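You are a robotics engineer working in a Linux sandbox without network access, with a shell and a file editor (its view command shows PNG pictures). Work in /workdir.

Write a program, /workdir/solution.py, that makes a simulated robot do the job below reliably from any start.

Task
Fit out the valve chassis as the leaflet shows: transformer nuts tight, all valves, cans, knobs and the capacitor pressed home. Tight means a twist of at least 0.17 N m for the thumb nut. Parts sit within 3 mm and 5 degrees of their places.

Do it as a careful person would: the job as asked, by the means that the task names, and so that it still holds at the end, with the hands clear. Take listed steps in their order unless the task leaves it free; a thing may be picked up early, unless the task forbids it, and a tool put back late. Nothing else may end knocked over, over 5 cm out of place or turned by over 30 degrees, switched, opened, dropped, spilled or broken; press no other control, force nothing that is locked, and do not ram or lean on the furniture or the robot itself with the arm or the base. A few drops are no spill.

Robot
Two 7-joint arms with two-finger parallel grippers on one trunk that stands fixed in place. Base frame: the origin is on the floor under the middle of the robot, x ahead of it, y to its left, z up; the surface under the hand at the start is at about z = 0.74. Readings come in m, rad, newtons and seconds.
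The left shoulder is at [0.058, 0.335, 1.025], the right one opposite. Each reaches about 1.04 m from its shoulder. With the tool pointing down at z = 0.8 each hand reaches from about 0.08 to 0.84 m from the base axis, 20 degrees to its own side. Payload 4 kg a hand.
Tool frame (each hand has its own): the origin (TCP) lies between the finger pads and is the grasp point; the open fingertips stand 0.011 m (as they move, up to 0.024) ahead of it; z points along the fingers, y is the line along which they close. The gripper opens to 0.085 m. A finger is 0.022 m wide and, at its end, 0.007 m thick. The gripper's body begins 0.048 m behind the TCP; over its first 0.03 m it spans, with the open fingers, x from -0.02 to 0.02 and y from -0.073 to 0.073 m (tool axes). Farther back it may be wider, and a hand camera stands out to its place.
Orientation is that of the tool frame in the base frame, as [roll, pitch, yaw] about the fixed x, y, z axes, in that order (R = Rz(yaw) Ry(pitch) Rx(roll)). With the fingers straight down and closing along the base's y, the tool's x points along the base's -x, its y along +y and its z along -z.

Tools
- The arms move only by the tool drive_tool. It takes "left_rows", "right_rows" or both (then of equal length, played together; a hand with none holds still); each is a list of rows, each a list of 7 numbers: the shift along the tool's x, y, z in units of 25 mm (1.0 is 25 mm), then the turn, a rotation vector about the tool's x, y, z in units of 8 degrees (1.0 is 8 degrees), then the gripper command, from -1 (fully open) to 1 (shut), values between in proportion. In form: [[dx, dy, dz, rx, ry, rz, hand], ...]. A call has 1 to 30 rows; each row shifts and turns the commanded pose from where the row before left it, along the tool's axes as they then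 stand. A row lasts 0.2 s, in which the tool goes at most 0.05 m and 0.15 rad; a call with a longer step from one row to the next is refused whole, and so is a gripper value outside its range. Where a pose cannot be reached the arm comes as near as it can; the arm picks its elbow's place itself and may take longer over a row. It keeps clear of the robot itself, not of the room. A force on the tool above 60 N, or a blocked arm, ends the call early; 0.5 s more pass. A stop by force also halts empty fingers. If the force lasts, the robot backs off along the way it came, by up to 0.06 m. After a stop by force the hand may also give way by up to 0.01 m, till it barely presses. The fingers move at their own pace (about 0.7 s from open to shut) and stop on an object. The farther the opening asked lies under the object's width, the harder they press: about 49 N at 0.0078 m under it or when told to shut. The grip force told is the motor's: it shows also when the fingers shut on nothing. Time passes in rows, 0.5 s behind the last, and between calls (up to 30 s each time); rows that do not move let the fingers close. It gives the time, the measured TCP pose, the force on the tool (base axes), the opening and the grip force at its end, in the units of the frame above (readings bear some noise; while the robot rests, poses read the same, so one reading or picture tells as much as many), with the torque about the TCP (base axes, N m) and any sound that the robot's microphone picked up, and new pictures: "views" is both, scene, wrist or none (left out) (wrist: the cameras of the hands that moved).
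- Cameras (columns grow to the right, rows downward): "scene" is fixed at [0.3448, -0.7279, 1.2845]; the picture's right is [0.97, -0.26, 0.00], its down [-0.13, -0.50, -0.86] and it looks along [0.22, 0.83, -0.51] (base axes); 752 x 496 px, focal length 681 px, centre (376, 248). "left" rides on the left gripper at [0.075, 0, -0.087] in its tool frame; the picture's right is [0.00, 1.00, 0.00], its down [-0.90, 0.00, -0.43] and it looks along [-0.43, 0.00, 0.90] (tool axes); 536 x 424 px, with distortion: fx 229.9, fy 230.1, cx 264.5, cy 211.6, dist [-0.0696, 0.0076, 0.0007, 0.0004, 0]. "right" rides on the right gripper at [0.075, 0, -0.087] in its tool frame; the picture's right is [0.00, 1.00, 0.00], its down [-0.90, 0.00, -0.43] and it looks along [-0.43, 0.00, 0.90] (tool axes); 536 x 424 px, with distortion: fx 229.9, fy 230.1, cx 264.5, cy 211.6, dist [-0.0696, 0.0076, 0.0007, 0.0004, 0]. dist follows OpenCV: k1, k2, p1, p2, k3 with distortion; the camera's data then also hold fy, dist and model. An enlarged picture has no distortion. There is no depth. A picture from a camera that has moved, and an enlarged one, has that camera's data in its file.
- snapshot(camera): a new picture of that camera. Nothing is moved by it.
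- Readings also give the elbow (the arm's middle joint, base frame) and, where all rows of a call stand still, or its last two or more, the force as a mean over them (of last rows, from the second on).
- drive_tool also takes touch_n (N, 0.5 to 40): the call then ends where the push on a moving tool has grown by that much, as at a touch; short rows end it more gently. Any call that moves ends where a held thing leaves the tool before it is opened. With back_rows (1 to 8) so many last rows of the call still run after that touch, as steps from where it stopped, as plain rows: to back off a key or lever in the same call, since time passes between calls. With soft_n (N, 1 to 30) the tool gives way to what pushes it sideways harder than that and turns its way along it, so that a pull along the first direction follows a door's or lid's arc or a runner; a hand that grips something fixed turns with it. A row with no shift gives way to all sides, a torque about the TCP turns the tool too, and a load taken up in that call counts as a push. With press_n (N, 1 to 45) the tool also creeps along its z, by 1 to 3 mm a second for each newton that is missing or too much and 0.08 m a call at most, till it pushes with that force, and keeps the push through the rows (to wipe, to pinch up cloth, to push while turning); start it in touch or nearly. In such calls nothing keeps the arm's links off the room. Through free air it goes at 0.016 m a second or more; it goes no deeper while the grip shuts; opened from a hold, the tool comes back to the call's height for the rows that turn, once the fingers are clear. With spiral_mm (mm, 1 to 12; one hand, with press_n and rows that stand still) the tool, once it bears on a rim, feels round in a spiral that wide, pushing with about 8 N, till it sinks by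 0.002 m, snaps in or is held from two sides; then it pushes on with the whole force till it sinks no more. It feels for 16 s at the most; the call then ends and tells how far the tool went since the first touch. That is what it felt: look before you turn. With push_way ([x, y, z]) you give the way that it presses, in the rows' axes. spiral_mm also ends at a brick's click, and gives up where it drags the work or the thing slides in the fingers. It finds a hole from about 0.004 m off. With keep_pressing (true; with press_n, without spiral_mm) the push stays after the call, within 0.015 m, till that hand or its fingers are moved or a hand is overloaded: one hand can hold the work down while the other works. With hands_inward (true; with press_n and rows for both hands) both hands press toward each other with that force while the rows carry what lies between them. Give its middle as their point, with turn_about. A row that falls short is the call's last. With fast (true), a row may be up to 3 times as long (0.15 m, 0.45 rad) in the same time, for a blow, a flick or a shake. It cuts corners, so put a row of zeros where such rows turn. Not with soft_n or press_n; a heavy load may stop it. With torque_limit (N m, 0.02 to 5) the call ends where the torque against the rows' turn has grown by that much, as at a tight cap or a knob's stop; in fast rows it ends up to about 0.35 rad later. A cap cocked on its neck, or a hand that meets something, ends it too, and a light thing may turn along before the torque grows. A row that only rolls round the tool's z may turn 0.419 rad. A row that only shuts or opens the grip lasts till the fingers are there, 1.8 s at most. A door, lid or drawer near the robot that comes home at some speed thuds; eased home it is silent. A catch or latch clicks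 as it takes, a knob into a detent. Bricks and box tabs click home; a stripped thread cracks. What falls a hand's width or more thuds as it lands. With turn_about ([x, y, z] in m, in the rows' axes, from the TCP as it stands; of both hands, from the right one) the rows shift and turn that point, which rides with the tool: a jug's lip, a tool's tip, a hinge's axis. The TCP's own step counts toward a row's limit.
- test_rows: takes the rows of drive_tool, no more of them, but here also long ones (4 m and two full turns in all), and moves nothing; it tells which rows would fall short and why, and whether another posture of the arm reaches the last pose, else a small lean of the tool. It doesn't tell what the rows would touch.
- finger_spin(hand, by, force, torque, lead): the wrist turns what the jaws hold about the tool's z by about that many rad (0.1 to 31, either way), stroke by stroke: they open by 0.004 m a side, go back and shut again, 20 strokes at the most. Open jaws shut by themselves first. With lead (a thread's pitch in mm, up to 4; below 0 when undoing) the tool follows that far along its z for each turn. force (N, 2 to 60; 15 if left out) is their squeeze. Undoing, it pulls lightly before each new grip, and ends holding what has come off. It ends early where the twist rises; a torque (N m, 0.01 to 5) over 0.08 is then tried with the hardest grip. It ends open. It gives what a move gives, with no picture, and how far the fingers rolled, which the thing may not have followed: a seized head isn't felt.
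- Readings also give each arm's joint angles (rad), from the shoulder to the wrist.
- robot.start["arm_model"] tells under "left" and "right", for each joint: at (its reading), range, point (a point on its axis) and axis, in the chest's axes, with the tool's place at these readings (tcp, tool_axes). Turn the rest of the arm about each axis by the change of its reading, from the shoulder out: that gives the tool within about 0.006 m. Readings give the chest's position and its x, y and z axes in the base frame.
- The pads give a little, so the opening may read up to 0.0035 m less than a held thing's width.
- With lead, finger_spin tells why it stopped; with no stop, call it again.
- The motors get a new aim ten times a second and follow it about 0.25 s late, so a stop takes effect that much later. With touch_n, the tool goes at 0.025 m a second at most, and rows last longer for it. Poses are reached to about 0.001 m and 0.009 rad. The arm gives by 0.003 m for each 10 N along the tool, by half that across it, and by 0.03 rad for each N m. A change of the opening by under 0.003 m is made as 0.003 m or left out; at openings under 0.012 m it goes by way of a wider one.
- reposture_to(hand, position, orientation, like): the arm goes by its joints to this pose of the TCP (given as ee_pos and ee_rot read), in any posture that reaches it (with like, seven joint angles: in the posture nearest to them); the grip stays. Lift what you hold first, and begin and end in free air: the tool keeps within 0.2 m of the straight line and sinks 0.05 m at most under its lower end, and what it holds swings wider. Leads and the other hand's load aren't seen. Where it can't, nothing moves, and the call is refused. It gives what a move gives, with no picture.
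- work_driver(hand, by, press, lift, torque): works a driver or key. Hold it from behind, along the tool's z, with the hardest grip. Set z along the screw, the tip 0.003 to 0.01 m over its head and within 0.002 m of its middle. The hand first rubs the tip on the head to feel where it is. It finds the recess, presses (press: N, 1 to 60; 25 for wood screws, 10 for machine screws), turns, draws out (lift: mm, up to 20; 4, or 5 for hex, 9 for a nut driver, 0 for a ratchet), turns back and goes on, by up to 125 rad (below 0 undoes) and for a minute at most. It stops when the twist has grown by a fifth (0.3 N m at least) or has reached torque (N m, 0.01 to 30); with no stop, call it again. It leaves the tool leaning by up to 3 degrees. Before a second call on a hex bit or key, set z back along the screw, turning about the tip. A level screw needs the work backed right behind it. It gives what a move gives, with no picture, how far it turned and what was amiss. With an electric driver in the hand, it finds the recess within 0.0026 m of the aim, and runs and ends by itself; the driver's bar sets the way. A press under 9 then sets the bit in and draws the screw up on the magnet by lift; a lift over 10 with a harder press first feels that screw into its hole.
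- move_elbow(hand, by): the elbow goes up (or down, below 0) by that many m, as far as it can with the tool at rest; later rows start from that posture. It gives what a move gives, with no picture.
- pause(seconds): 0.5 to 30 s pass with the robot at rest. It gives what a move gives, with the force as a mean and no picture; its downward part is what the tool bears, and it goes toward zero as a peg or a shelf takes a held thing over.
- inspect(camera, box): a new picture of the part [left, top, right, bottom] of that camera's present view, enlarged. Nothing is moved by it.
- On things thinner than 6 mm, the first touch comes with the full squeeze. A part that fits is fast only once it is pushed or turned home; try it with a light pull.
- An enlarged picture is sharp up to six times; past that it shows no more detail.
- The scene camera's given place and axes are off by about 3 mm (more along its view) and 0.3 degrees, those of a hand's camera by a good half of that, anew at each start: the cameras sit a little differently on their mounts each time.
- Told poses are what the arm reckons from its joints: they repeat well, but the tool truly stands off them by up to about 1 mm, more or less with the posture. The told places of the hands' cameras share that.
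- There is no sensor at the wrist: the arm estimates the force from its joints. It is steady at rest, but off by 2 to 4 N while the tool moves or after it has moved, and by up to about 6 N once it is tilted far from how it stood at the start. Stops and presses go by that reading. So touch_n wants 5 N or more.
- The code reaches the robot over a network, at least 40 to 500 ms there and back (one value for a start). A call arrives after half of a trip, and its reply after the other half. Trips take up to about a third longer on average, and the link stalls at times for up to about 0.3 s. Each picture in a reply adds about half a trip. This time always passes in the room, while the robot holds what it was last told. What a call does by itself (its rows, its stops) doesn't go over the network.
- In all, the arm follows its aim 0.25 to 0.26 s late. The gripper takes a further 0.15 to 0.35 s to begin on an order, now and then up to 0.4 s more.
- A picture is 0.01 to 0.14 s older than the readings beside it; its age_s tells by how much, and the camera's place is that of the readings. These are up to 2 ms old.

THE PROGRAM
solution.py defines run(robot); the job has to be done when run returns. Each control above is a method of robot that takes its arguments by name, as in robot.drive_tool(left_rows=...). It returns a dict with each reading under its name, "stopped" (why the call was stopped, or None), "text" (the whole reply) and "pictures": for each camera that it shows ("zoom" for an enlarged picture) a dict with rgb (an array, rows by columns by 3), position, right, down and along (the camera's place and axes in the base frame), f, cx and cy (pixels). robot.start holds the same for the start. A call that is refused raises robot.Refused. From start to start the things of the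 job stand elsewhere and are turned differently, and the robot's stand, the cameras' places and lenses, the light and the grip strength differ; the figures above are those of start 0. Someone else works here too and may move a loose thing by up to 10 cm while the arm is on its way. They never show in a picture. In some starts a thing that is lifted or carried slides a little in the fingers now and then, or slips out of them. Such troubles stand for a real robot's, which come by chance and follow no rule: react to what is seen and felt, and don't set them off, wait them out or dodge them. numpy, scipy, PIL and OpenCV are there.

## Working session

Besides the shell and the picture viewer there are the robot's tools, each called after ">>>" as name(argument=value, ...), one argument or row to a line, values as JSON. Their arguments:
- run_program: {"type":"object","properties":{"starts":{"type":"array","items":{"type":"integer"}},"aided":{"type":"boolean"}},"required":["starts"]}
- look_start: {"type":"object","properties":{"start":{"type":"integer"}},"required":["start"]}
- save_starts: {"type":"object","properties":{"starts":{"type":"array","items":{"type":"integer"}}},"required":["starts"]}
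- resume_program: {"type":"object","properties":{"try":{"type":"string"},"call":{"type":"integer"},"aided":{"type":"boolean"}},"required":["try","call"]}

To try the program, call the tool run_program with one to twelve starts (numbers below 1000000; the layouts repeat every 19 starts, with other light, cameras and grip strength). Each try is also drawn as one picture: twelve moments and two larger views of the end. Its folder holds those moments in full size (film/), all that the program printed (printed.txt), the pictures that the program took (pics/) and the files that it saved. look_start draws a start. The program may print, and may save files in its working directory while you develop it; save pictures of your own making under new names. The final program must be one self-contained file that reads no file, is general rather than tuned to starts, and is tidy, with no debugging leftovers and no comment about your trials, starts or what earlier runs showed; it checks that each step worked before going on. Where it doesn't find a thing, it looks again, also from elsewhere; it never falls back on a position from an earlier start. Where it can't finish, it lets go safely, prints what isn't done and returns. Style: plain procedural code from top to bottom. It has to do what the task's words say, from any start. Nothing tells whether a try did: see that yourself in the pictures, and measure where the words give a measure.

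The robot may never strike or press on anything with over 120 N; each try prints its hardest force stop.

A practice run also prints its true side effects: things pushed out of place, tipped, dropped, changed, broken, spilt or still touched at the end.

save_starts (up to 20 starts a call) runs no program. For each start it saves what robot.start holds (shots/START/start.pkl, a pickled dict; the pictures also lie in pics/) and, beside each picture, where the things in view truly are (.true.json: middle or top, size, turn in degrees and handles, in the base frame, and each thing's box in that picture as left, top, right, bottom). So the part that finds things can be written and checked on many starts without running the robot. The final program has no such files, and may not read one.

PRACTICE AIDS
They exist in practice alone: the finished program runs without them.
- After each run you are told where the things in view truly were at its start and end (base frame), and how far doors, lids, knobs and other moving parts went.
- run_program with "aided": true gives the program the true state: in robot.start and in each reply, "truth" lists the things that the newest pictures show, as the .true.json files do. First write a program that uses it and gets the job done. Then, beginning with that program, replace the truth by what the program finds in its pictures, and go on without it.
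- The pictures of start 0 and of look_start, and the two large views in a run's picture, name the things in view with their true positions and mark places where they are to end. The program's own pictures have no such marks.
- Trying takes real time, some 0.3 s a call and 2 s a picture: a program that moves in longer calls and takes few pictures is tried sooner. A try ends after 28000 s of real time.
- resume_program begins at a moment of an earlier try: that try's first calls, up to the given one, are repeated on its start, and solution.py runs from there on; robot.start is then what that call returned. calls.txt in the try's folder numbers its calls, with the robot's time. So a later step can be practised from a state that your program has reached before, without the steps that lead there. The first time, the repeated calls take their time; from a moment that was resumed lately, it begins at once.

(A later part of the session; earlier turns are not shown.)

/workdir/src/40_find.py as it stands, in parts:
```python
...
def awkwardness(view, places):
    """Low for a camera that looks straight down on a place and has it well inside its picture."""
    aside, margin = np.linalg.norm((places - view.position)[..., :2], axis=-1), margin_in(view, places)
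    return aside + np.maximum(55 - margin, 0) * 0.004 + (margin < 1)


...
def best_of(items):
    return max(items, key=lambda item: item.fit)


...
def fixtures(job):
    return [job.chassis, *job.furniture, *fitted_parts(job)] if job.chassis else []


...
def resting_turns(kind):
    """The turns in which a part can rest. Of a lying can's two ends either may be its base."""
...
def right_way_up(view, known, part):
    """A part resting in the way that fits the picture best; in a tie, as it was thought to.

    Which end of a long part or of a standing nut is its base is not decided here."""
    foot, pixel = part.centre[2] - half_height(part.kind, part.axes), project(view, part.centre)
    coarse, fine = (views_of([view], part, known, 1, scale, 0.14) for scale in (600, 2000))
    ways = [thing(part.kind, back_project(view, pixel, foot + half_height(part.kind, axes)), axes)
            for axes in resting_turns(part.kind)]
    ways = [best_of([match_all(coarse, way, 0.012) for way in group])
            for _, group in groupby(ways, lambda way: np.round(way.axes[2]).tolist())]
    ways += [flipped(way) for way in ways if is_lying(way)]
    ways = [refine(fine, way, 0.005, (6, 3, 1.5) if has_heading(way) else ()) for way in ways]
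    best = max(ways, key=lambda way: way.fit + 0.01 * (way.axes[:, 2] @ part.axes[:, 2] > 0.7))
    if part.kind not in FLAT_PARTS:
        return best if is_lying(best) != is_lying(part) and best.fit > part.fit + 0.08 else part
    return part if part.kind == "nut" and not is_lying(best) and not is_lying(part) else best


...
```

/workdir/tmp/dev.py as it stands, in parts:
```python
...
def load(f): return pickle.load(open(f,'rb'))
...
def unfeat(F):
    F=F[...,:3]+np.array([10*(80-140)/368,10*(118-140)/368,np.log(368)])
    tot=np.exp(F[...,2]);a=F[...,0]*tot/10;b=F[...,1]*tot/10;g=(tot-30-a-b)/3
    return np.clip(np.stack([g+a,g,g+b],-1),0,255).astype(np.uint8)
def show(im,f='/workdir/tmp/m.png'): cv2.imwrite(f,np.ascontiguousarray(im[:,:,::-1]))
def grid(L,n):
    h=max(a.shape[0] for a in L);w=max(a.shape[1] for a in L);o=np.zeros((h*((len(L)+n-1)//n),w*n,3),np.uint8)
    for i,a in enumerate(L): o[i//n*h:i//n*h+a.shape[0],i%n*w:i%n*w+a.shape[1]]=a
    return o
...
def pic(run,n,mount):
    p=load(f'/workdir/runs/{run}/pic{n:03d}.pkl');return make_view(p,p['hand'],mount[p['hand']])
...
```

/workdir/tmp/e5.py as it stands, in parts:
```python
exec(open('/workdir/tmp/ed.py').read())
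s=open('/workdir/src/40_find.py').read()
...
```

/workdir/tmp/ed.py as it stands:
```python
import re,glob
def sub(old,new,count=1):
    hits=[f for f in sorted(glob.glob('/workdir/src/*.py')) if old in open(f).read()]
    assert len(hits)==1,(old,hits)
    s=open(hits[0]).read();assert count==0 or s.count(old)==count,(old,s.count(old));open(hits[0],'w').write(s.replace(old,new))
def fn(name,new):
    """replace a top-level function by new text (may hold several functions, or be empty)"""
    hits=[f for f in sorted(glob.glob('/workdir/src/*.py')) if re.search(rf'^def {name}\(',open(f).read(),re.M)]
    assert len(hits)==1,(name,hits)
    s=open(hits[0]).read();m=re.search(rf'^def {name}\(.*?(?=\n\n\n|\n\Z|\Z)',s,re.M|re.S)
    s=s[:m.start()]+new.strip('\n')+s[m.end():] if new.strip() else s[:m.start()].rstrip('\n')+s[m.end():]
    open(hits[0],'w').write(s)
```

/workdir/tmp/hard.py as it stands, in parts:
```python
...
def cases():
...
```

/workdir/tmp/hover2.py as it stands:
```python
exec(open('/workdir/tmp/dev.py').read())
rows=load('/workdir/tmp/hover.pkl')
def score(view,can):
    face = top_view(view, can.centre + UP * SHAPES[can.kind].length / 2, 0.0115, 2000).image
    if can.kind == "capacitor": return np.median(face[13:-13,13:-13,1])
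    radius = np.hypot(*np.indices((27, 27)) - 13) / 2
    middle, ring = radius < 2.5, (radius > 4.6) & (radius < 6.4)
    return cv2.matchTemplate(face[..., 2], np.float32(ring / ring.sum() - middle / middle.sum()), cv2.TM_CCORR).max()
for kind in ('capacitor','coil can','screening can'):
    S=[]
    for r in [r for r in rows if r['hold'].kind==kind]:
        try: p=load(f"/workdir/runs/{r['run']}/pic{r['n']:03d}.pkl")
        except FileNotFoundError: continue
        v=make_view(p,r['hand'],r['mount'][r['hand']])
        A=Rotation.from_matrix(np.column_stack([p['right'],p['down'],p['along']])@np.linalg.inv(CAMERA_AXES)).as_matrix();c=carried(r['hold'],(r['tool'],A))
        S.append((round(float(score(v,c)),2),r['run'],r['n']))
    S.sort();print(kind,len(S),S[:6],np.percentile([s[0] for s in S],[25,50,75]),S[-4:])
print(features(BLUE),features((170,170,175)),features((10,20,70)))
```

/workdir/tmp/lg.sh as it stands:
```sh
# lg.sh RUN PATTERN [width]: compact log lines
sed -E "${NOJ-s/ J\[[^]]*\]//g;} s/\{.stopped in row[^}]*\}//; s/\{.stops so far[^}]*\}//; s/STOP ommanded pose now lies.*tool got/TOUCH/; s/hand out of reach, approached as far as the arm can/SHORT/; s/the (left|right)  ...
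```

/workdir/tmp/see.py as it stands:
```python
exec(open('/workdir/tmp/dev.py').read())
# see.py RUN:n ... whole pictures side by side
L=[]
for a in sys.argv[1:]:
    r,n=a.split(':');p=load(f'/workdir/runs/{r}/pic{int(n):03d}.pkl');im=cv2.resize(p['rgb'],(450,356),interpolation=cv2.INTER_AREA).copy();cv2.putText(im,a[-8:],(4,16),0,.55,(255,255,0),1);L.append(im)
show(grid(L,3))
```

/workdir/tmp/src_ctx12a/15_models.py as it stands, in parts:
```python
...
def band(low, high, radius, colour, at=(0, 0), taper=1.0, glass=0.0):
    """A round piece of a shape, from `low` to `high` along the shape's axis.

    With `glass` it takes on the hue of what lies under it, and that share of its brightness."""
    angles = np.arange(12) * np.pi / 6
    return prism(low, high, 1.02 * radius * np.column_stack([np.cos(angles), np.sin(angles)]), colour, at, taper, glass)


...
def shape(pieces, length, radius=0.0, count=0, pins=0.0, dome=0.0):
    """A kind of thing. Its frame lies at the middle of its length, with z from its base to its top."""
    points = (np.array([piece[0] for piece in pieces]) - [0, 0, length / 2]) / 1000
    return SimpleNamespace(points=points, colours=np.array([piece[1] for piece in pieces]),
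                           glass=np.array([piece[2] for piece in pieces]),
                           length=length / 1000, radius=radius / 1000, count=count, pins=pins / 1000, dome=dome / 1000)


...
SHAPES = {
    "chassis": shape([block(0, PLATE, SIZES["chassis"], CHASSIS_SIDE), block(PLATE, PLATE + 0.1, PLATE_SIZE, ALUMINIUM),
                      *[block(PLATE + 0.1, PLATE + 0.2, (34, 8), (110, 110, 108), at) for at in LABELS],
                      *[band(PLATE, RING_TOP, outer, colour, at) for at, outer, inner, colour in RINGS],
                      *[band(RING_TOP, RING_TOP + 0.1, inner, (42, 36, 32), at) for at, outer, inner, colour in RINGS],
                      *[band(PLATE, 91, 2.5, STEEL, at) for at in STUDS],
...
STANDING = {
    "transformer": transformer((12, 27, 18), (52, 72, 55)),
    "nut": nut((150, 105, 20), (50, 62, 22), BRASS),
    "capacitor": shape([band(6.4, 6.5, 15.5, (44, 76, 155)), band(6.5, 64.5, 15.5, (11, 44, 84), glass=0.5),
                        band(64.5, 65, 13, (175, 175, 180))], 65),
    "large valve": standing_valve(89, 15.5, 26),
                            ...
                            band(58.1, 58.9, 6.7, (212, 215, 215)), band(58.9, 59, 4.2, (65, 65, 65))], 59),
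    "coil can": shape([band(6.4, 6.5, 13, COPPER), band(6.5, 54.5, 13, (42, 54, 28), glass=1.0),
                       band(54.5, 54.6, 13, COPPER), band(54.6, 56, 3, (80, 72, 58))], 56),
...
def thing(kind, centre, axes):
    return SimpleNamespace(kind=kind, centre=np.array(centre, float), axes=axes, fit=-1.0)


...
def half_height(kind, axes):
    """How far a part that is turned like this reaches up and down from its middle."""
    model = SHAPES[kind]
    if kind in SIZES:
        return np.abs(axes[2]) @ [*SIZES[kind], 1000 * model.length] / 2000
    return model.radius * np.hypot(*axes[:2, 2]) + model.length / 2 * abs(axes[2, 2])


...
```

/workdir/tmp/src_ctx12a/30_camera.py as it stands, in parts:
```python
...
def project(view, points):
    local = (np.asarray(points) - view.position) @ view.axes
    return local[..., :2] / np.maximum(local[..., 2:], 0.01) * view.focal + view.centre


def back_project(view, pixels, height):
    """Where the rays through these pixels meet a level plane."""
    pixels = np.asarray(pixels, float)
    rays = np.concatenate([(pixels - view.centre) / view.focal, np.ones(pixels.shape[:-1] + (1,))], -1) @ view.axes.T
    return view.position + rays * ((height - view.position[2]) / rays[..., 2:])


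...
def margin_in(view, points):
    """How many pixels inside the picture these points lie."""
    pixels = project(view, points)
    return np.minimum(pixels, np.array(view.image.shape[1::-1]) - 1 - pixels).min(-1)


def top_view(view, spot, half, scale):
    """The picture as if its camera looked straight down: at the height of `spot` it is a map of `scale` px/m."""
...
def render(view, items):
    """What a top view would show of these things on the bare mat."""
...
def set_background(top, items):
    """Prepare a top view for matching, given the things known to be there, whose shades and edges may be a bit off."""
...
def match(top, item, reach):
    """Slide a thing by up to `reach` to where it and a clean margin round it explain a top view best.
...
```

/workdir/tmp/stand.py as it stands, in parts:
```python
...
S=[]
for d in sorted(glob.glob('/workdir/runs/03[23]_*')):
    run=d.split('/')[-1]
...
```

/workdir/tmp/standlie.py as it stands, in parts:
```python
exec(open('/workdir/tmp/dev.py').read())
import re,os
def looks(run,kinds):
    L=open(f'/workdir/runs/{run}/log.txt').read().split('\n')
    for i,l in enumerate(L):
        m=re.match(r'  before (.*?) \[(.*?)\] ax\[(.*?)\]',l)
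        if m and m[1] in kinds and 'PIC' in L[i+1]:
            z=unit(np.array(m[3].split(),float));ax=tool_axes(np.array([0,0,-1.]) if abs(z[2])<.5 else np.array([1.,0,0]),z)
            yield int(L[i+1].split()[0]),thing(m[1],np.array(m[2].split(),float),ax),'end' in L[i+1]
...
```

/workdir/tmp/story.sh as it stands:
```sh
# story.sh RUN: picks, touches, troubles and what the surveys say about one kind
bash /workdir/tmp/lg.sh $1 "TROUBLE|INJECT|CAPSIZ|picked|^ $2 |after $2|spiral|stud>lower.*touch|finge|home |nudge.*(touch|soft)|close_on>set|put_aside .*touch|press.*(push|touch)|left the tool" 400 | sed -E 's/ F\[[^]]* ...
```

View /workdir/tmp/m.png

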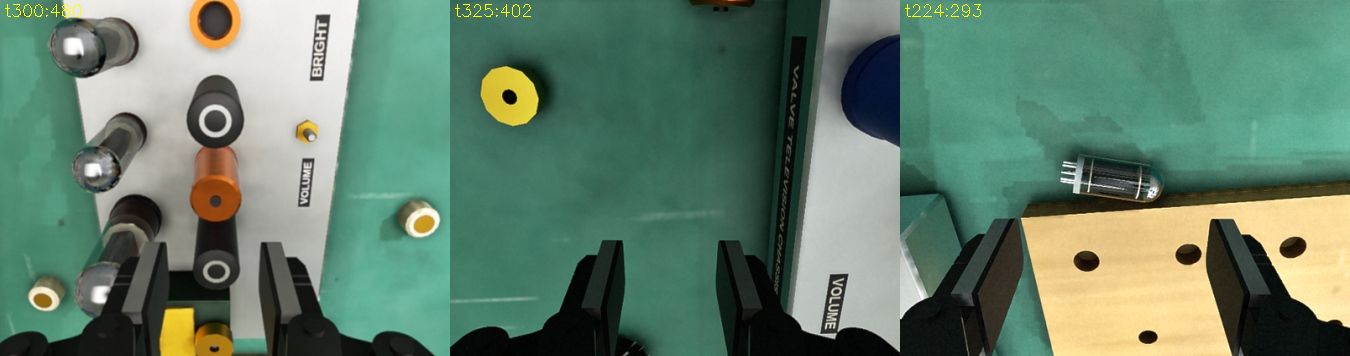

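```bash
cd /workdir; sed -i "s/03\[23\]_\*/03[235]_*/" tmp/stand.py; python3 tmp/stand.py | cut -c1-170 | grep -v "032_start304 [789]\|033_start322 [2-5]" ; cat > tmp/sl4.py <<'EOF'
exec(open('/workdir/tmp/standlie.py').read().split("if __name__")[0])
# crops of standing cans: survey views and close looks
KIND=sys.argv[1];cases=[];seen=set()
for run,n,p in load('/workdir/tmp/stand.pkl'):
    key=run,*np.round(p.centre[:2],2)
    if p.kind!=KIND or key in seen: continue
    seen.add(key);j=SimpleNamespace(**load(f'/workdir/runs/{run}/survey{n:03d}.pkl'));known=fixtures(j)
    for v in [v for v in sorted(j.views,key=lambda v:awkwardness(v,p.centre))[:2] if margin_in(v,p.centre)>40]: cases.append((f'{run[2:3]}_{run[-3:]} s{n}',v,p,known))
    for k,q,e in [x for x in looks(run,[KIND]) if n<x[0]<n+8 and np.linalg.norm((x[1].centre-p.centre)[:2])<.03][:2]: cases.append((f'{run[2:3]}_{run[-3:]} c{k}',pic(run,k,j.mount),p,known))
out=[]
for name,v,p,known in cases:
    top=top_view(v,p.centre,.07,1200);set_background(top,known);out.append((name,top,p,known))
pickle.dump(out,open(f'/workdir/tmp/stand_{KIND[:3]}.pkl','wb'))
EOF
for k in "coil can" "capacitor" "screening can"; do python3 tmp/sl4.py "$k"; done; cat > tmp/sl5.py <<'EOF'
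exec(open('/workdir/tmp/dev.py').read())
L=[]
for name,top,p,known in load(f'/workdir/tmp/stand_{sys.argv[1]}.pkl'):
    f=match(top,p,.005);r=render(top,known+[f]);a=unfeat(top.image).copy();b=unfeat(r).copy()
    ly=best_of([match(top,thing(p.kind,back_project(top,project(top,p.centre),p.centre[2]-half_height(p.kind,p.axes)+SHAPES[p.kind].radius),ax),.02) for ax in resting_turns(p.kind)[2:]])
    cv2.putText(a,name,(2,12),0,.42,(255,255,0),1);cv2.putText(b,'%.2f lying %.2f'%(f.fit,ly.fit),(2,12),0,.42,(255,255,0),1);L+=[a,b]
show(grid(L,8))
EOF
python3 tmp/sl5.py coi
```

```text
032_start300 36 screening can [ 0.812 -0.152  0.769] 0 | found screening can [ 0.8117 -0.1523  0.7695] [0. 0. 1.] 0.67
032_start300 112 screening can [ 0.812 -0.152  0.769] 0 | found screening can [ 0.8117 -0.1525  0.7695] [0. 0. 1.] 0.87
032_start300 478 coil can [0.59  0.095 0.816] 0 | found coil can [0.5914 0.0961 0.819 ] [0. 0. 1.] 0.55
032_start304 612 coil can [0.571 0.077 0.821] 180 | found coil can [0.5698 0.0788 0.798 ] [-1.   0.1  0. ] 0.55
032_start304 642 coil can [0.571 0.077 0.821] 180 | found knob [0.8202 0.4279 0.749 ] [0. 0. 1.] 0.9
032_start304 669 coil can [0.571 0.077 0.821] 180 | found knob [0.8199 0.4282 0.749 ] [0. 0. 1.] 0.9
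033_start320 85 capacitor [0.429 0.03  0.773] 180 | found capacitor [0.4224 0.0309 0.7555] [0.9 0.4 0. ] 0.46
033_start320 130 capacitor [0.429 0.03  0.773] 180 | found capacitor [0.4275 0.028  0.7555] [0. 1. 0.] 0.52
033_start320 416 screening can [0.432 0.031 0.769] 180 | found tall valve [ 0.5047 -0.0771  0.751 ] [-0.2 -1.   0. ] 0.77
033_start320 489 screening can [0.432 0.031 0.769] 180 | found tall valve [ 0.5044 -0.0771  0.751 ] [-0.2 -1.   0. ] 0.8
033_start321 272 screening can [ 0.459 -0.03   0.769] 180 | found screening can [ 0.4583 -0.0299  0.7695] [0. 0. 1.] 0.33
033_start321 301 screening can [ 0.459 -0.03   0.769] 180 | found screening can [ 0.4186 -0.0532  0.753 ] [0.7 0.7 0. ] 0.65
033_start321 372 screening can [ 0.459 -0.03   0.769] 180 | found screening can [ 0.4179 -0.0536  0.753 ] [0.7 0.7 0. ] 0.68
033_start322 84 capacitor [ 0.49  -0.18   0.773] 180 | found capacitor [ 0.489  -0.1842  0.7555] [-0.3  1.   0. ] 0.59
033_start322 125 capacitor [ 0.49  -0.18   0.773] 180 | found capacitor [ 0.4893 -0.1697  0.7555] [-0.8  0.6  0. ] 0.49
033_start322 173 capacitor [ 0.493 -0.185  0.773] 180 | found capacitor [ 0.4942 -0.1899  0.7555] [-0.3  1.   0. ] 0.6
033_start323 191 screening can [ 0.401 -0.028  0.769] 180 | found screening can [ 0.4024 -0.0291  0.7695] [0. 0. 1.] 0.18
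033_start323 220 screening can [ 0.401 -0.028  0.769] 180 | found screening can [ 0.4018 -0.029   0.7695] [0. 0. 1.] 0.15
033_start323 249 screening can [ 0.401 -0.028  0.769] 180 | found small valve [ 0.5579 -0.0641  0.7495] [ 0.9 -0.5  0. ] 0.7
033_start323 330 screening can [ 0.401 -0.028  0.769] 180 | found coil can [ 0.4304 -0.0326  0.768 ] [ 0.  0. -1.] 0.78
035_start324 162 screening can [ 0.371 -0.241  0.769] 180 | found screening can [ 0.3719 -0.2428  0.7695] [ 0.  0. -1.] 0.87
035_start324 237 screening can [ 0.371 -0.241  0.769] 180 | found screening can [ 0.3718 -0.2424  0.7695] [ 0.  0. -1.] 0.94
035_start324 237 coil can [ 0.641 -0.358  0.768] 180 | found coil can [ 0.6408 -0.3595  0.768 ] [ 0.  0. -1.] 0.91
035_start325 84 capacitor [0.341 0.12  0.773] 180 | found capacitor [0.3369 0.1169 0.7555] [-1.   0.3  0. ] 0.61
035_start325 120 capacitor [0.341 0.12  0.773] 180 | found capacitor [0.3486 0.116  0.7725] [ 0.  0. -1.] 0.87
035_start325 120 capacitor [0.349 0.116 0.773] 180 | found capacitor [0.3486 0.116  0.7725] [ 0.  0. -1.] 0.87
035_start325 149 capacitor [0.349 0.116 0.773] 180 | found capacitor [0.3422 0.1162 0.7555] [1. 0. 0.] 0.79
035_start325 193 capacitor [0.349 0.116 0.773] 180 | found capacitor [0.3337 0.1368 0.7555] [0.9 0.5 0. ] 0.59
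035_start325 323 screening can [ 0.431 -0.092  0.769] 180 | found screening can [ 0.4312 -0.091   0.7695] [ 0.  0. -1.] 0.96
035_start325 383 screening can [ 0.431 -0.092  0.769] 180 | found screening can [ 0.4315 -0.0913  0.7695] [ 0.  0. -1.] 0.97
035_start325 383 screening can [ 0.339 -0.121  0.769] 0 | found screening can [ 0.34   -0.1204  0.7695] [0. 0. 1.] 0.81
035_start325 429 screening can [ 0.339 -0.121  0.769] 0 | found screening can [ 0.4314 -0.0912  0.7695] [ 0.  0. -1.] 0.95
035_start325 429 screening can [ 0.431 -0.092  0.769] 180 | found screening can [ 0.4314 -0.0912  0.7695] [ 0.  0. -1.] 0.95
035_start326 82 capacitor [0.46  0.149 0.773] 180 | found capacitor [0.4601 0.1492 0.7725] [ 0.  0. -1.] 0.87
```

View /workdir/tmp/m.png

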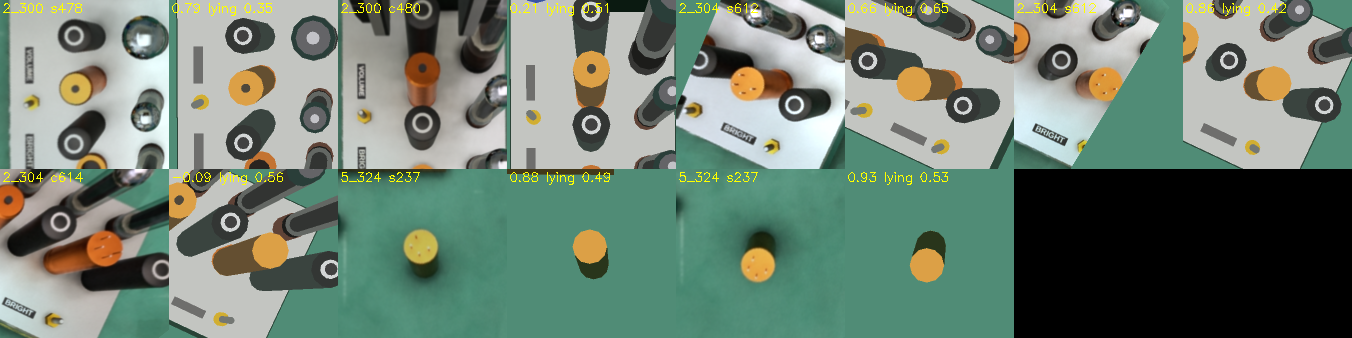

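```bash
cd /workdir; cat > tmp/sl6.py <<'EOF'
exec(open('/workdir/tmp/dev.py').read())
C=load('/workdir/tmp/stand_coi.pkl')
def fits(face,side):
    STANDING['coil can']=shape([band(6.4, 6.5, 13, face), band(6.5, 54.5, 13, side, glass=1.0),band(54.5, 54.6, 13, face), band(54.6, 56, 3, (80, 72, 58))], 56)
    return np.array([match(top,p,.005).fit for _,top,p,_ in C])
for face in ((220,160,70),(215,130,50),(205,115,40),(195,100,35)):
    for side in ((42,54,28),(48,48,22),(56,46,20),(62,42,18)): print(face,side,fits(face,side).round(2))
EOF
python3 tmp/sl6.py
```

```text
(220, 160, 70) (42, 54, 28) [ 0.79  0.21  0.66  0.86 -0.09  0.88  0.93]
(220, 160, 70) (48, 48, 22) [0.77 0.3  0.8  0.81 0.37 0.85 0.91]
(220, 160, 70) (56, 46, 20) [0.7  0.35 0.82 0.74 0.59 0.8  0.86]
(220, 160, 70) (62, 42, 18) [0.6  0.35 0.8  0.63 0.69 0.74 0.79]
(215, 130, 50) (42, 54, 28) [0.66 0.69 0.72 0.85 0.37 0.8  0.91]
(215, 130, 50) (48, 48, 22) [0.64 0.74 0.82 0.81 0.68 0.78 0.89]
(215, 130, 50) (56, 46, 20) [0.6  0.72 0.84 0.75 0.8  0.75 0.85]
(215, 130, 50) (62, 42, 18) [0.53 0.69 0.81 0.66 0.77 0.71 0.8 ]
(205, 115, 40) (42, 54, 28) [0.6  0.79 0.72 0.81 0.49 0.77 0.88]
(205, 115, 40) (48, 48, 22) [0.58 0.83 0.81 0.77 0.74 0.75 0.87]
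(205, 115, 40) (56, 46, 20) [0.55 0.8  0.82 0.72 0.85 0.73 0.84]
(205, 115, 40) (62, 42, 18) [0.5  0.76 0.8  0.64 0.86 0.69 0.79]
(195, 100, 35) (42, 54, 28) [0.52 0.84 0.69 0.74 0.56 0.72 0.85]
(195, 100, 35) (48, 48, 22) [0.51 0.88 0.76 0.71 0.79 0.71 0.84]
(195, 100, 35) (56, 46, 20) [0.48 0.85 0.79 0.67 0.88 0.69 0.81]
(195, 100, 35) (62, 42, 18) [0.44 0.81 0.77 0.6  0.89 0.66 0.77]
```

```bash
cd /workdir; cat > tmp/e1.py <<'EOF'
exec(open('/workdir/tmp/ed.py').read())
sub("(220, 160, 70)","(215, 130, 50)")
sub("(42, 54, 28), glass=1.0","(48, 48, 22), glass=1.0")
EOF
python3 tmp/e1.py; python3 tmp/sl5.py scr; cp tmp/m.png tmp/m1.png; python3 tmp/sl5.py cap; python3 -c "
import cv2,numpy as np
a,b=cv2.imread('/workdir/tmp/m1.png'),cv2.imread('/workdir/tmp/m.png');cv2.imwrite('/workdir/tmp/m.png',np.vstack([a,b]));print(a.shape,b.shape)"
```

```text
(676, 1352, 3) (1014, 1352, 3)
```

View /workdir/tmp/m.png

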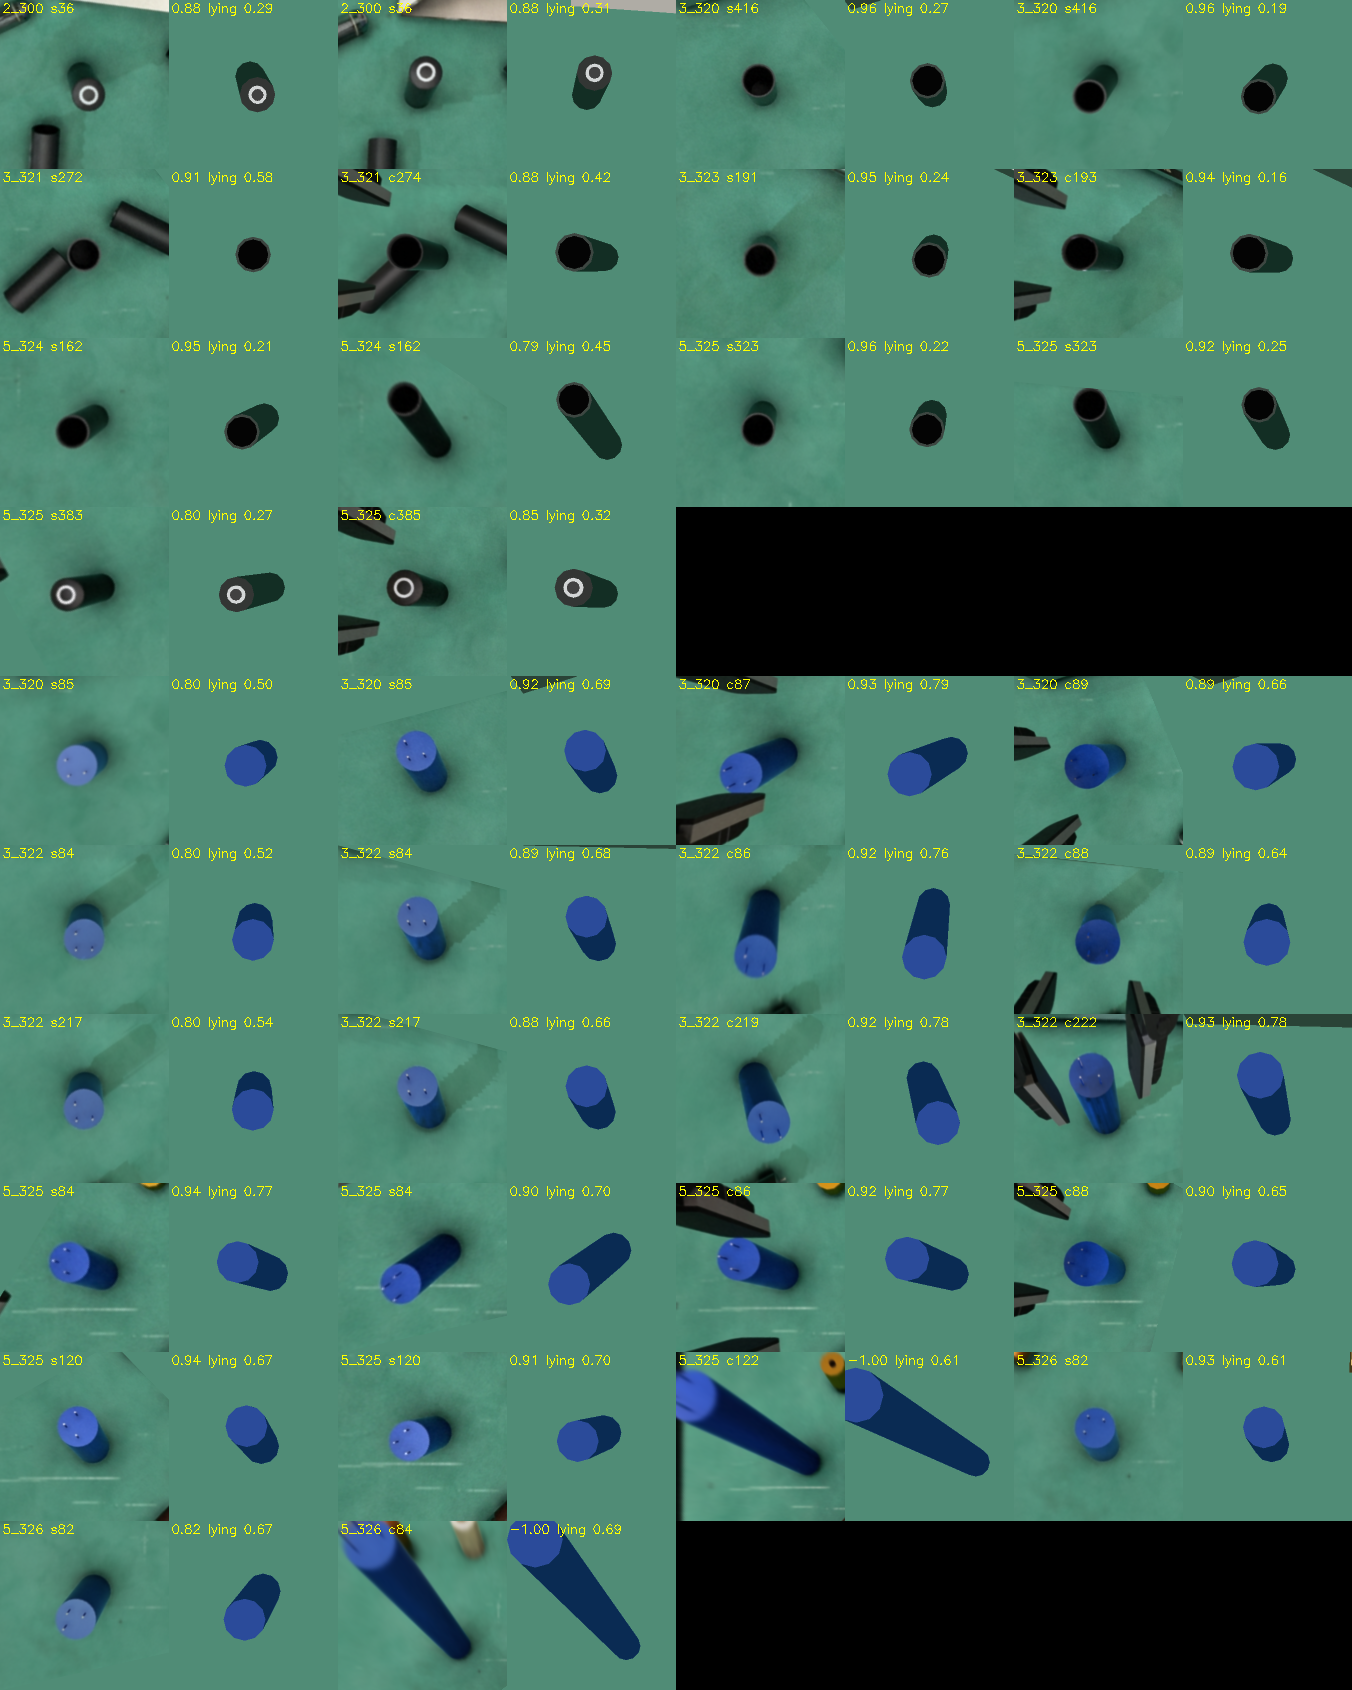

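```bash
cd /workdir; cat > tmp/e1.py <<'EOF'
exec(open('/workdir/tmp/ed.py').read())
sub("best.fit > part.fit + 0.08 else part","best.fit > max(part.fit + 0.08, 0.7) else part")
EOF
python3 tmp/e1.py; cat tmp/hover4.py; bash tmp/story.sh 035_start324 capacitor | head -12; grep -n "approach>look PIC\|wrong way" runs/035_start32[456]/log.txt | cut -c1-120
```

```text
import sys
exec(open('/workdir/tmp/hover.py').read().split('import random')[0].replace("0[23]*",sys.argv[1]+"*").replace('hover.pkl','hoverx.pkl'))
src=open('/workdir/tmp/hover2.py').read();exec(src[src.index('def score'):src.index('for kind in')].replace('face[..., 2]','face@np.float32([.3,0,1])'))
L=[]
for r in [r for r in rows if r['hold'].kind in CANS]:
    p=load(f"/workdir/runs/{r['run']}/pic{r['n']:03d}.pkl");v=make_view(p,r['hand'],r['mount'][r['hand']]);kind=r['hold'].kind
    A=Rotation.from_matrix(np.column_stack([p['right'],p['down'],p['along']])@np.linalg.inv(CAMERA_AXES)).as_matrix();c=carried(r['hold'],(r['tool'],A))
    u,w=project(v,c.centre+c.axes[:,2]*SHAPES[kind].length*.5)
    im=cv2.getRectSubPix(p['rgb'],(170,170),(float(u),float(w)));cv2.circle(im,(85,85),1,(255,0,0),1)
    cv2.putText(im,f"{r['run'][9:]} {r['n']} {r['ok']} {score(v,c):.2f}",(2,12),0,.42,(255,255,0),1);L.append(im)
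show(grid(L,8))
 capacitor [.6895 .4241 .7555] ax[-.1 .99 0.] fit .91
--- CAPSIZING capacitor [.6895 .4241 .7555] ax[.1 -.99 -0.] fit .91
 after capacitor [.6888 .4219 .7555] ax[-.09 1. 0.] fit .91
 after capacitor [.6888 .429 .7555] ax[.11 -.99 -0.] fit .91
42 90.7 close_on>set_grip 1 L [.6883 .4377 .7651] w.0 g34.0 
!!! TROUBLE the jaws did not close on a capacitor
 capacitor [.6697 .4931 .7555] ax[-.65 .76 0.] fit .91
 after capacitor [.6706 .4921 .7555] ax[-.66 .75 0.] fit .91
 after capacitor [.6704 .4928 .7555] ax[-.66 .75 0.] fit .91
78 149.5 close_on>set_grip 1 L [.6762 .4871 .775] w.0308 g58.1 
 picked left cost 2.0 way 1.0 aside False hold capacitor [-.0085 -0. .0197] ax[-1. -0. -0.] fit -1.00 recv capacitor [-0. 0. .0302] ax[0. 0. -1.] fit 
83 165.2 hand_over>close_on>set_grip 1 R [.6105 -.0224 .841] w.0308 g58.8 
runs/035_start324/log.txt:138:87 approach>look PIC right
runs/035_start324/log.txt:164:108 approach>look PIC left
runs/035_start324/log.txt:195:131 approach>look PIC left
runs/035_start324/log.txt:196:!!! TROUBLE the screening can is held the wrong way up
runs/035_start324/log.txt:268:180 approach>look PIC right
runs/035_start324/log.txt:302:206 approach>look PIC right
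runs/035_start324/log.txt:303:!!! TROUBLE the coil can is held the wrong way up
runs/035_start324/log.txt:373:254 approach>look PIC right
runs/035_start325/log.txt:79:53 approach>look PIC right
runs/035_start325/log.txt:80:!!! TROUBLE the capacitor is held the wrong way up
runs/035_start325/log.txt:395:244 approach>look PIC left
runs/035_start325/log.txt:422:266 approach>look PIC left
runs/035_start325/log.txt:454:290 approach>look PIC left
runs/035_start325/log.txt:455:!!! TROUBLE the screening can is held the wrong way up
runs/035_start325/log.txt:545:352 approach>look PIC left
runs/035_start325/log.txt:546:!!! TROUBLE the screening can is held the wrong way up
runs/035_start325/log.txt:606:391 approach>look PIC left
runs/035_start325/log.txt:690:446 approach>look PIC right
runs/035_start326/log.txt:77:51 approach>look PIC right
runs/035_start326/log.txt:78:!!! TROUBLE the capacitor is held the wrong way up
runs/035_start326/log.txt:147:97 approach>look PIC left
runs/035_start326/log.txt:173:118 approach>look PIC left
runs/035_start326/log.txt:203:140 approach>look PIC left
runs/035_start326/log.txt:204:!!! TROUBLE the screening can is held the wrong way up
runs/035_start326/log.txt:274:187 approach>look PIC left
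runs/035_start326/log.txt:308:213 approach>look PIC right
runs/035_start326/log.txt:309:!!! TROUBLE the coil can is held the wrong way up
runs/035_start326/log.txt:379:261 approach>look PIC left
```

```bash
cd /workdir; cat tmp/hover.py; python3 tmp/see.py 035_start325:290 035_start325:352 035_start325:391; sed -n '505,550p' runs/035_start325/log.txt | cut -c1-210
```

```text
exec(open('/workdir/tmp/dev.py').read())
import re
rows=[]
for d in sorted(glob.glob('/workdir/runs/0[23]*')):
    run=d.split('/')[-1]
    try: L=open(d+'/log.txt').read().split('\n')
    except: continue
    for i,l in enumerate(L):
        if l.startswith('  picked'):
            m=re.search(r'hold (.*?) \[(.*?)\] ax\[(.*?)\] fit \S+ recv (?:None|(.*?) \[(.*?)\] ax\[(.*?)\])',l)
            kind=m[1];c,a=(m[5],m[6]) if m[4] else (m[2],m[3])
            a=unit(np.array(a.split(),float));hold=thing(kind,np.array(c.split(),float),tool_axes(np.array([0,1.,0]),a))
        if 'approach>look PIC' in l:
            n=int(l.split()[0])
            try: job=state_at(run,n,'survey')
            except Exception as e:
                try: job=state_at(run,n)
                except: continue
            outcome=next((x for x in L[i+2:] if 'snap' in x or 'TROUBLE' in x),'')
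            hand=l.split()[-1];prev=next(x for x in L[i::-1] if f' {hand[0].upper()} [' in x)
            rows.append(dict(run=run,n=n,hold=hold,hand=hand,mount=job.mount,ok='snap' in outcome and 'TROUBLE' not in outcome,tool=np.array(re.search(hand[0].upper()+r' \[(.*?)\] F',prev)[1].split(),float)))
pickle.dump(rows,open('/workdir/tmp/hover.pkl','wb'))
import random
random.seed(1);L=[]
def toolpose(p):
    A=np.column_stack([p['right'],p['down'],p['along']])@np.linalg.inv(CAMERA_AXES)
    return A
for kind in ('capacitor','coil can','screening can'):
    R=[r for r in rows if r['hold'].kind==kind];print(kind,len(R))
    R=[r for r in R if not r['ok']][-6:]+random.sample([r for r in R if r['ok']],10)
    for r in R:
        try: p=load(f"/workdir/runs/{r['run']}/pic{r['n']:03d}.pkl")
        except FileNotFoundError: continue
        v=make_view(p,r['hand'],r['mount'][r['hand']])
        A=Rotation.from_matrix(toolpose(p)).as_matrix();c=carried(r['hold'],(r['tool'],A))
        u,w=project(v,c.centre+c.axes[:,2]*SHAPES[kind].length*.5)
        im=cv2.getRectSubPix(p['rgb'],(170,170),(float(u),float(w)));cv2.circle(im,(85,85),1,(255,0,0),1)
        cv2.putText(im,f"{r['run'][:3]}_{r['run'][9:]} {r['n']} {r['ok']}",(2,12),0,.42,(255,255,0),1);L.append(im)
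print(p['rgb'].shape,p['f'])
show(grid(L,8))
   tall valve [ 0.6398 -0.3932  0.751 ] ax[0.99 0.16 0.  ] fit 0.71
=== STEP 2 screening can call 323 real 812
324 689.8 pick>look_at_end>travel drive 10  L [0.4405 0.5434 0.9793] F[0.0, 0.5, -1.2] w0.0608 g0.0 J[-0.34  0.36  0.24  1.64 -0.09  1.15  0.6 ] R [ 0.691  -0.2058  0.8454] F[-0.4, 2.5, -0.9] w0.0409 g0.0 J[ 0.
  before screening can [ 0.8276 -0.2686  0.753 ] ax[ 1. -0.  0.] fit 0.78
325 pick>look_at_end>look_closely>look PIC right
  after  screening can [ 0.8277 -0.268   0.753 ] ax[ 1.   -0.03  0.  ] fit 0.78
326 692.8 pick>travel drive 5  R [ 0.8185 -0.2682  0.8303] F[-0.9, 0.8, -0.7] w0.0409 g0.0 J[-0.01  1.14 -0.36  0.7   0.4   1.08 -0.27]  
  before screening can [ 0.8277 -0.268   0.753 ] ax[-1.    0.03 -0.  ] fit 0.78
327 pick>look_closely>look PIC right
  after  screening can [ 0.8264 -0.2678  0.753 ] ax[-1.    0.03 -0.  ] fit 0.78
328 694.6 pick drive 1  R [ 0.8257 -0.2672  0.8041] F[0.9, 0.5, 0.9] w0.0409 g0.0 J[-0.    1.19 -0.35  0.68  0.4   1.05 -0.27]  
329 697.0 pick>feel_toward drive 8 {'touch_n': 10} R [ 0.8332 -0.2686  0.7647] F[-0.4, -0.5, 0.0] w0.0409 g0.1 J[ 0.    1.26 -0.34  0.64  0.4   1.02 -0.26]  
330 698.5 pick>close_on>set_grip drive 1  R [ 0.8334 -0.2684  0.7656] F[-0.1, 1.1, 1.6] w0.0249 g52.3 J[ 0.    1.26 -0.34  0.64  0.4   1.02 -0.27]  
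  picked right cost 13.5 way 0.6 aside True hold screening can [-0.0111 -0.      0.0121] ax[-0.97  0.   -0.26] fit -1.00 recv None
331 700.5 lift drive 6 {'touch_n': 9} R [ 0.8335 -0.2685  0.7899] F[2.2, -0.5, -0.8] w0.0249 g53.1 J[ 0.01  1.24 -0.34  0.61  0.4   1.07 -0.26]  
332 704.6 put_aside>travel drive 14  R [ 0.5199 -0.4127  0.7961] F[0.9, -0.9, 0.3] w0.0249 g52.7 J[-0.87  0.97 -0.92  1.68  0.61  0.89  1.33]  
333 707.1 put_aside drive 9 {'touch_n': 7} R [ 0.5202 -0.4121  0.766 ] F[0.0, -1.8, 1.1] w0.0249 g53.4 J[-0.84  1.01 -0.87  1.69  0.64  0.83  1.32] STOP ommanded pose now lies on the row's line, as far along as
334 708.5 put_aside>let_go>set_grip drive 1  R [ 0.5203 -0.4122  0.766 ] F[0.2, -1.8, 1.3] w0.0395 g0.1 J[-0.84  1.01 -0.87  1.69  0.64  0.83  1.32]  
335 710.2 put_aside>withdraw drive 4  R [ 0.5204 -0.4127  0.816 ] F[0.0, -0.8, -1.6] w0.0395 g0.1 J[-0.87  0.94 -0.94  1.67  0.57  0.93  1.34]  
336 713.8 pick>look_at_end>travel>raise_elbow move_ 0 {'by': 0.06755363378973911} R [ 0.5202 -0.4125  0.8155] F[0.6, 0.3, 0.0] w0.0395 g0.1 J[-0.5   0.72 -0.24  1.68 -0.12  0.83  1.93]  
337 715.1 pick>look_at_end>travel drive 2  R [ 0.5223 -0.359   0.882 ] F[0.1, -1.5, 0.7] w0.0395 g0.0 J[-0.12  0.55 -0.1   1.68  0.08  0.92  1.56]  
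  before screening can [ 0.52  -0.42   0.753] ax[-0.03 -1.   -0.  ] fit -1.00
338 pick>look_at_end>look_closely>look PIC right
  after  screening can [ 0.5207 -0.4202  0.753 ] ax[-0.03 -1.   -0.  ] fit -1.00
339 717.7 pick>travel drive 2  R [ 0.5207 -0.4072  0.8302] F[0.8, -2.1, 0.8] w0.0395 g0.2 J[-0.23  0.64 -0.09  1.73  0.08  0.78  1.64]  
  before screening can [ 0.5207 -0.4202  0.753 ] ax[-0.03 -1.   -0.  ] fit -1.00
340 pick>look_closely>look PIC right
  after  screening can [ 0.52   -0.4202  0.753 ] ax[-0. -1. -0.] fit -1.00
341 719.2 pick drive 1  R [ 0.5203 -0.4081  0.8007] F[-0.3, 0.5, 1.2] w0.0395 g0.0 J[-0.22  0.69 -0.08  1.76  0.07  0.7   1.68]  
342 721.6 pick>feel_toward drive 8 {'touch_n': 10} R [ 0.5197 -0.4078  0.7653] F[-0.7, 0.7, 0.6] w0.0395 g0.1 J[-0.22  0.75 -0.07  1.78  0.08  0.61  1.67]  
343 723.1 pick>close_on>set_grip drive 1  R [ 0.5197 -0.4078  0.7654] F[-0.8, 0.8, 0.7] w0.0249 g52.2 J[-0.22  0.75 -0.07  1.78  0.08  0.61  1.67]  
  picked right cost 1.6 way 0.0 aside False hold screening can [-0.0115  0.      0.0125] ax[-1. -0.  0.] fit -1.00 recv screening can [-0.      0.      0.0275] ax[ 0.  0. -1.] fit -1.00
344 725.9 lift drive 6 {'touch_n': 9} R [ 0.5203 -0.4085  0.7909] F[0.5, -0.1, -1.9] w0.0249 g53.0 J[-0.22  0.7  -0.08  1.77  0.08  0.68  1.67]  
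345 732.2 hand_over>travel drive 25  R [ 0.5494 -0.3681  0.8194] F[1.4, -1.4, -0.2] w0.0249 g52.9 J[-0.32  0.96  0.3   1.46 -0.9   1.4  -0.55]  
346 737.5 hand_over>travel drive 19  L [ 0.5526 -0.2932  0.8733] F[0.5, -2.6, -2.0] w0.0549 g0.0 J[ 0.6   1.04 -0.21  1.03 -0.69  0.68 -0.2 ]  
347 741.2 hand_over>feel_toward drive 11 {'touch_n': 10} L [ 0.5495 -0.3316  0.8394] F[0.9, -0.6, -1.5] w0.0549 g0.0 J[ 0.66  1.15 -0.2   0.91 -0.68  0.67 -0.24]  
348 743.0 hand_over>close_on>set_grip drive 1  L [ 0.5498 -0.331   0.8388] F[0.5, 0.3, -2.0] w0.0249 g52.8 J[ 0.66  1.15 -0.19  0.91 -0.68  0.67 -0.24]  
349 744.4 hand_over>let_go>set_grip drive 1  R [ 0.5495 -0.3676  0.8195] F[0.5, -1.8, -0.4] w0.0445 g0.1 J[-0.32  0.96  0.3   1.46 -0.9   1.4  -0.54]  
350 745.5 hand_over drive 2  R [ 0.55   -0.4097  0.8625] F[1.9, -0.2, -0.4] w0.0445 g0.0 J[-0.38  0.92  0.32  1.37 -0.85  1.52 -0.59]  
351 749.7 approach>travel drive 16  L [0.5874 0.1394 0.9243] F[0.3, -0.6, -0.9] w0.0249 g52.7 J[ 0.44  0.69  0.18  1.26 -0.12  1.21  0.  ] R [ 0.4399 -0.4595  0.9795] F[2.7, 0.3, -0.1] w0.0445 g0.1 J[-0.18  0.2
352 approach>look PIC left
!!! TROUBLE the screening can is held the wrong way up
353 752.8 free_hands>put_aside>travel drive 8  L [ 0.3387 -0.1204  0.8259] F[-0.9, -0.9, -0.8] w0.0249 g52.6 J[ 1.15  0.75  0.23  1.51 -0.2   0.91 -0.86]  
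354 755.6 free_hands>put_aside drive 9 {'touch_n': 7} L [ 0.3395 -0.1205  0.7913] F[-0.3, -0.3, -2.2] w0.0249 g52.5 J[ 1.14  0.81  0.22  1.53 -0.22  0.83 -0.84] STOP ommanded pose now lies on the row's line, as
355 757.0 free_hands>put_aside>let_go>set_grip drive 1  L [ 0.3396 -0.1206  0.7913] F[-0.3, -0.4, -2.0] w0.0389 g0.2 J[ 1.14  0.81  0.22  1.53 -0.22  0.83 -0.84]  
356 758.5 free_hands>put_aside>withdraw drive 4  L [ 0.3395 -0.1207  0.8414] F[-1.3, -0.2, -1.8] w0.0389 g0.0 J[ 1.14  0.73  0.23  1.49 -0.19  0.94 -0.86]  
```

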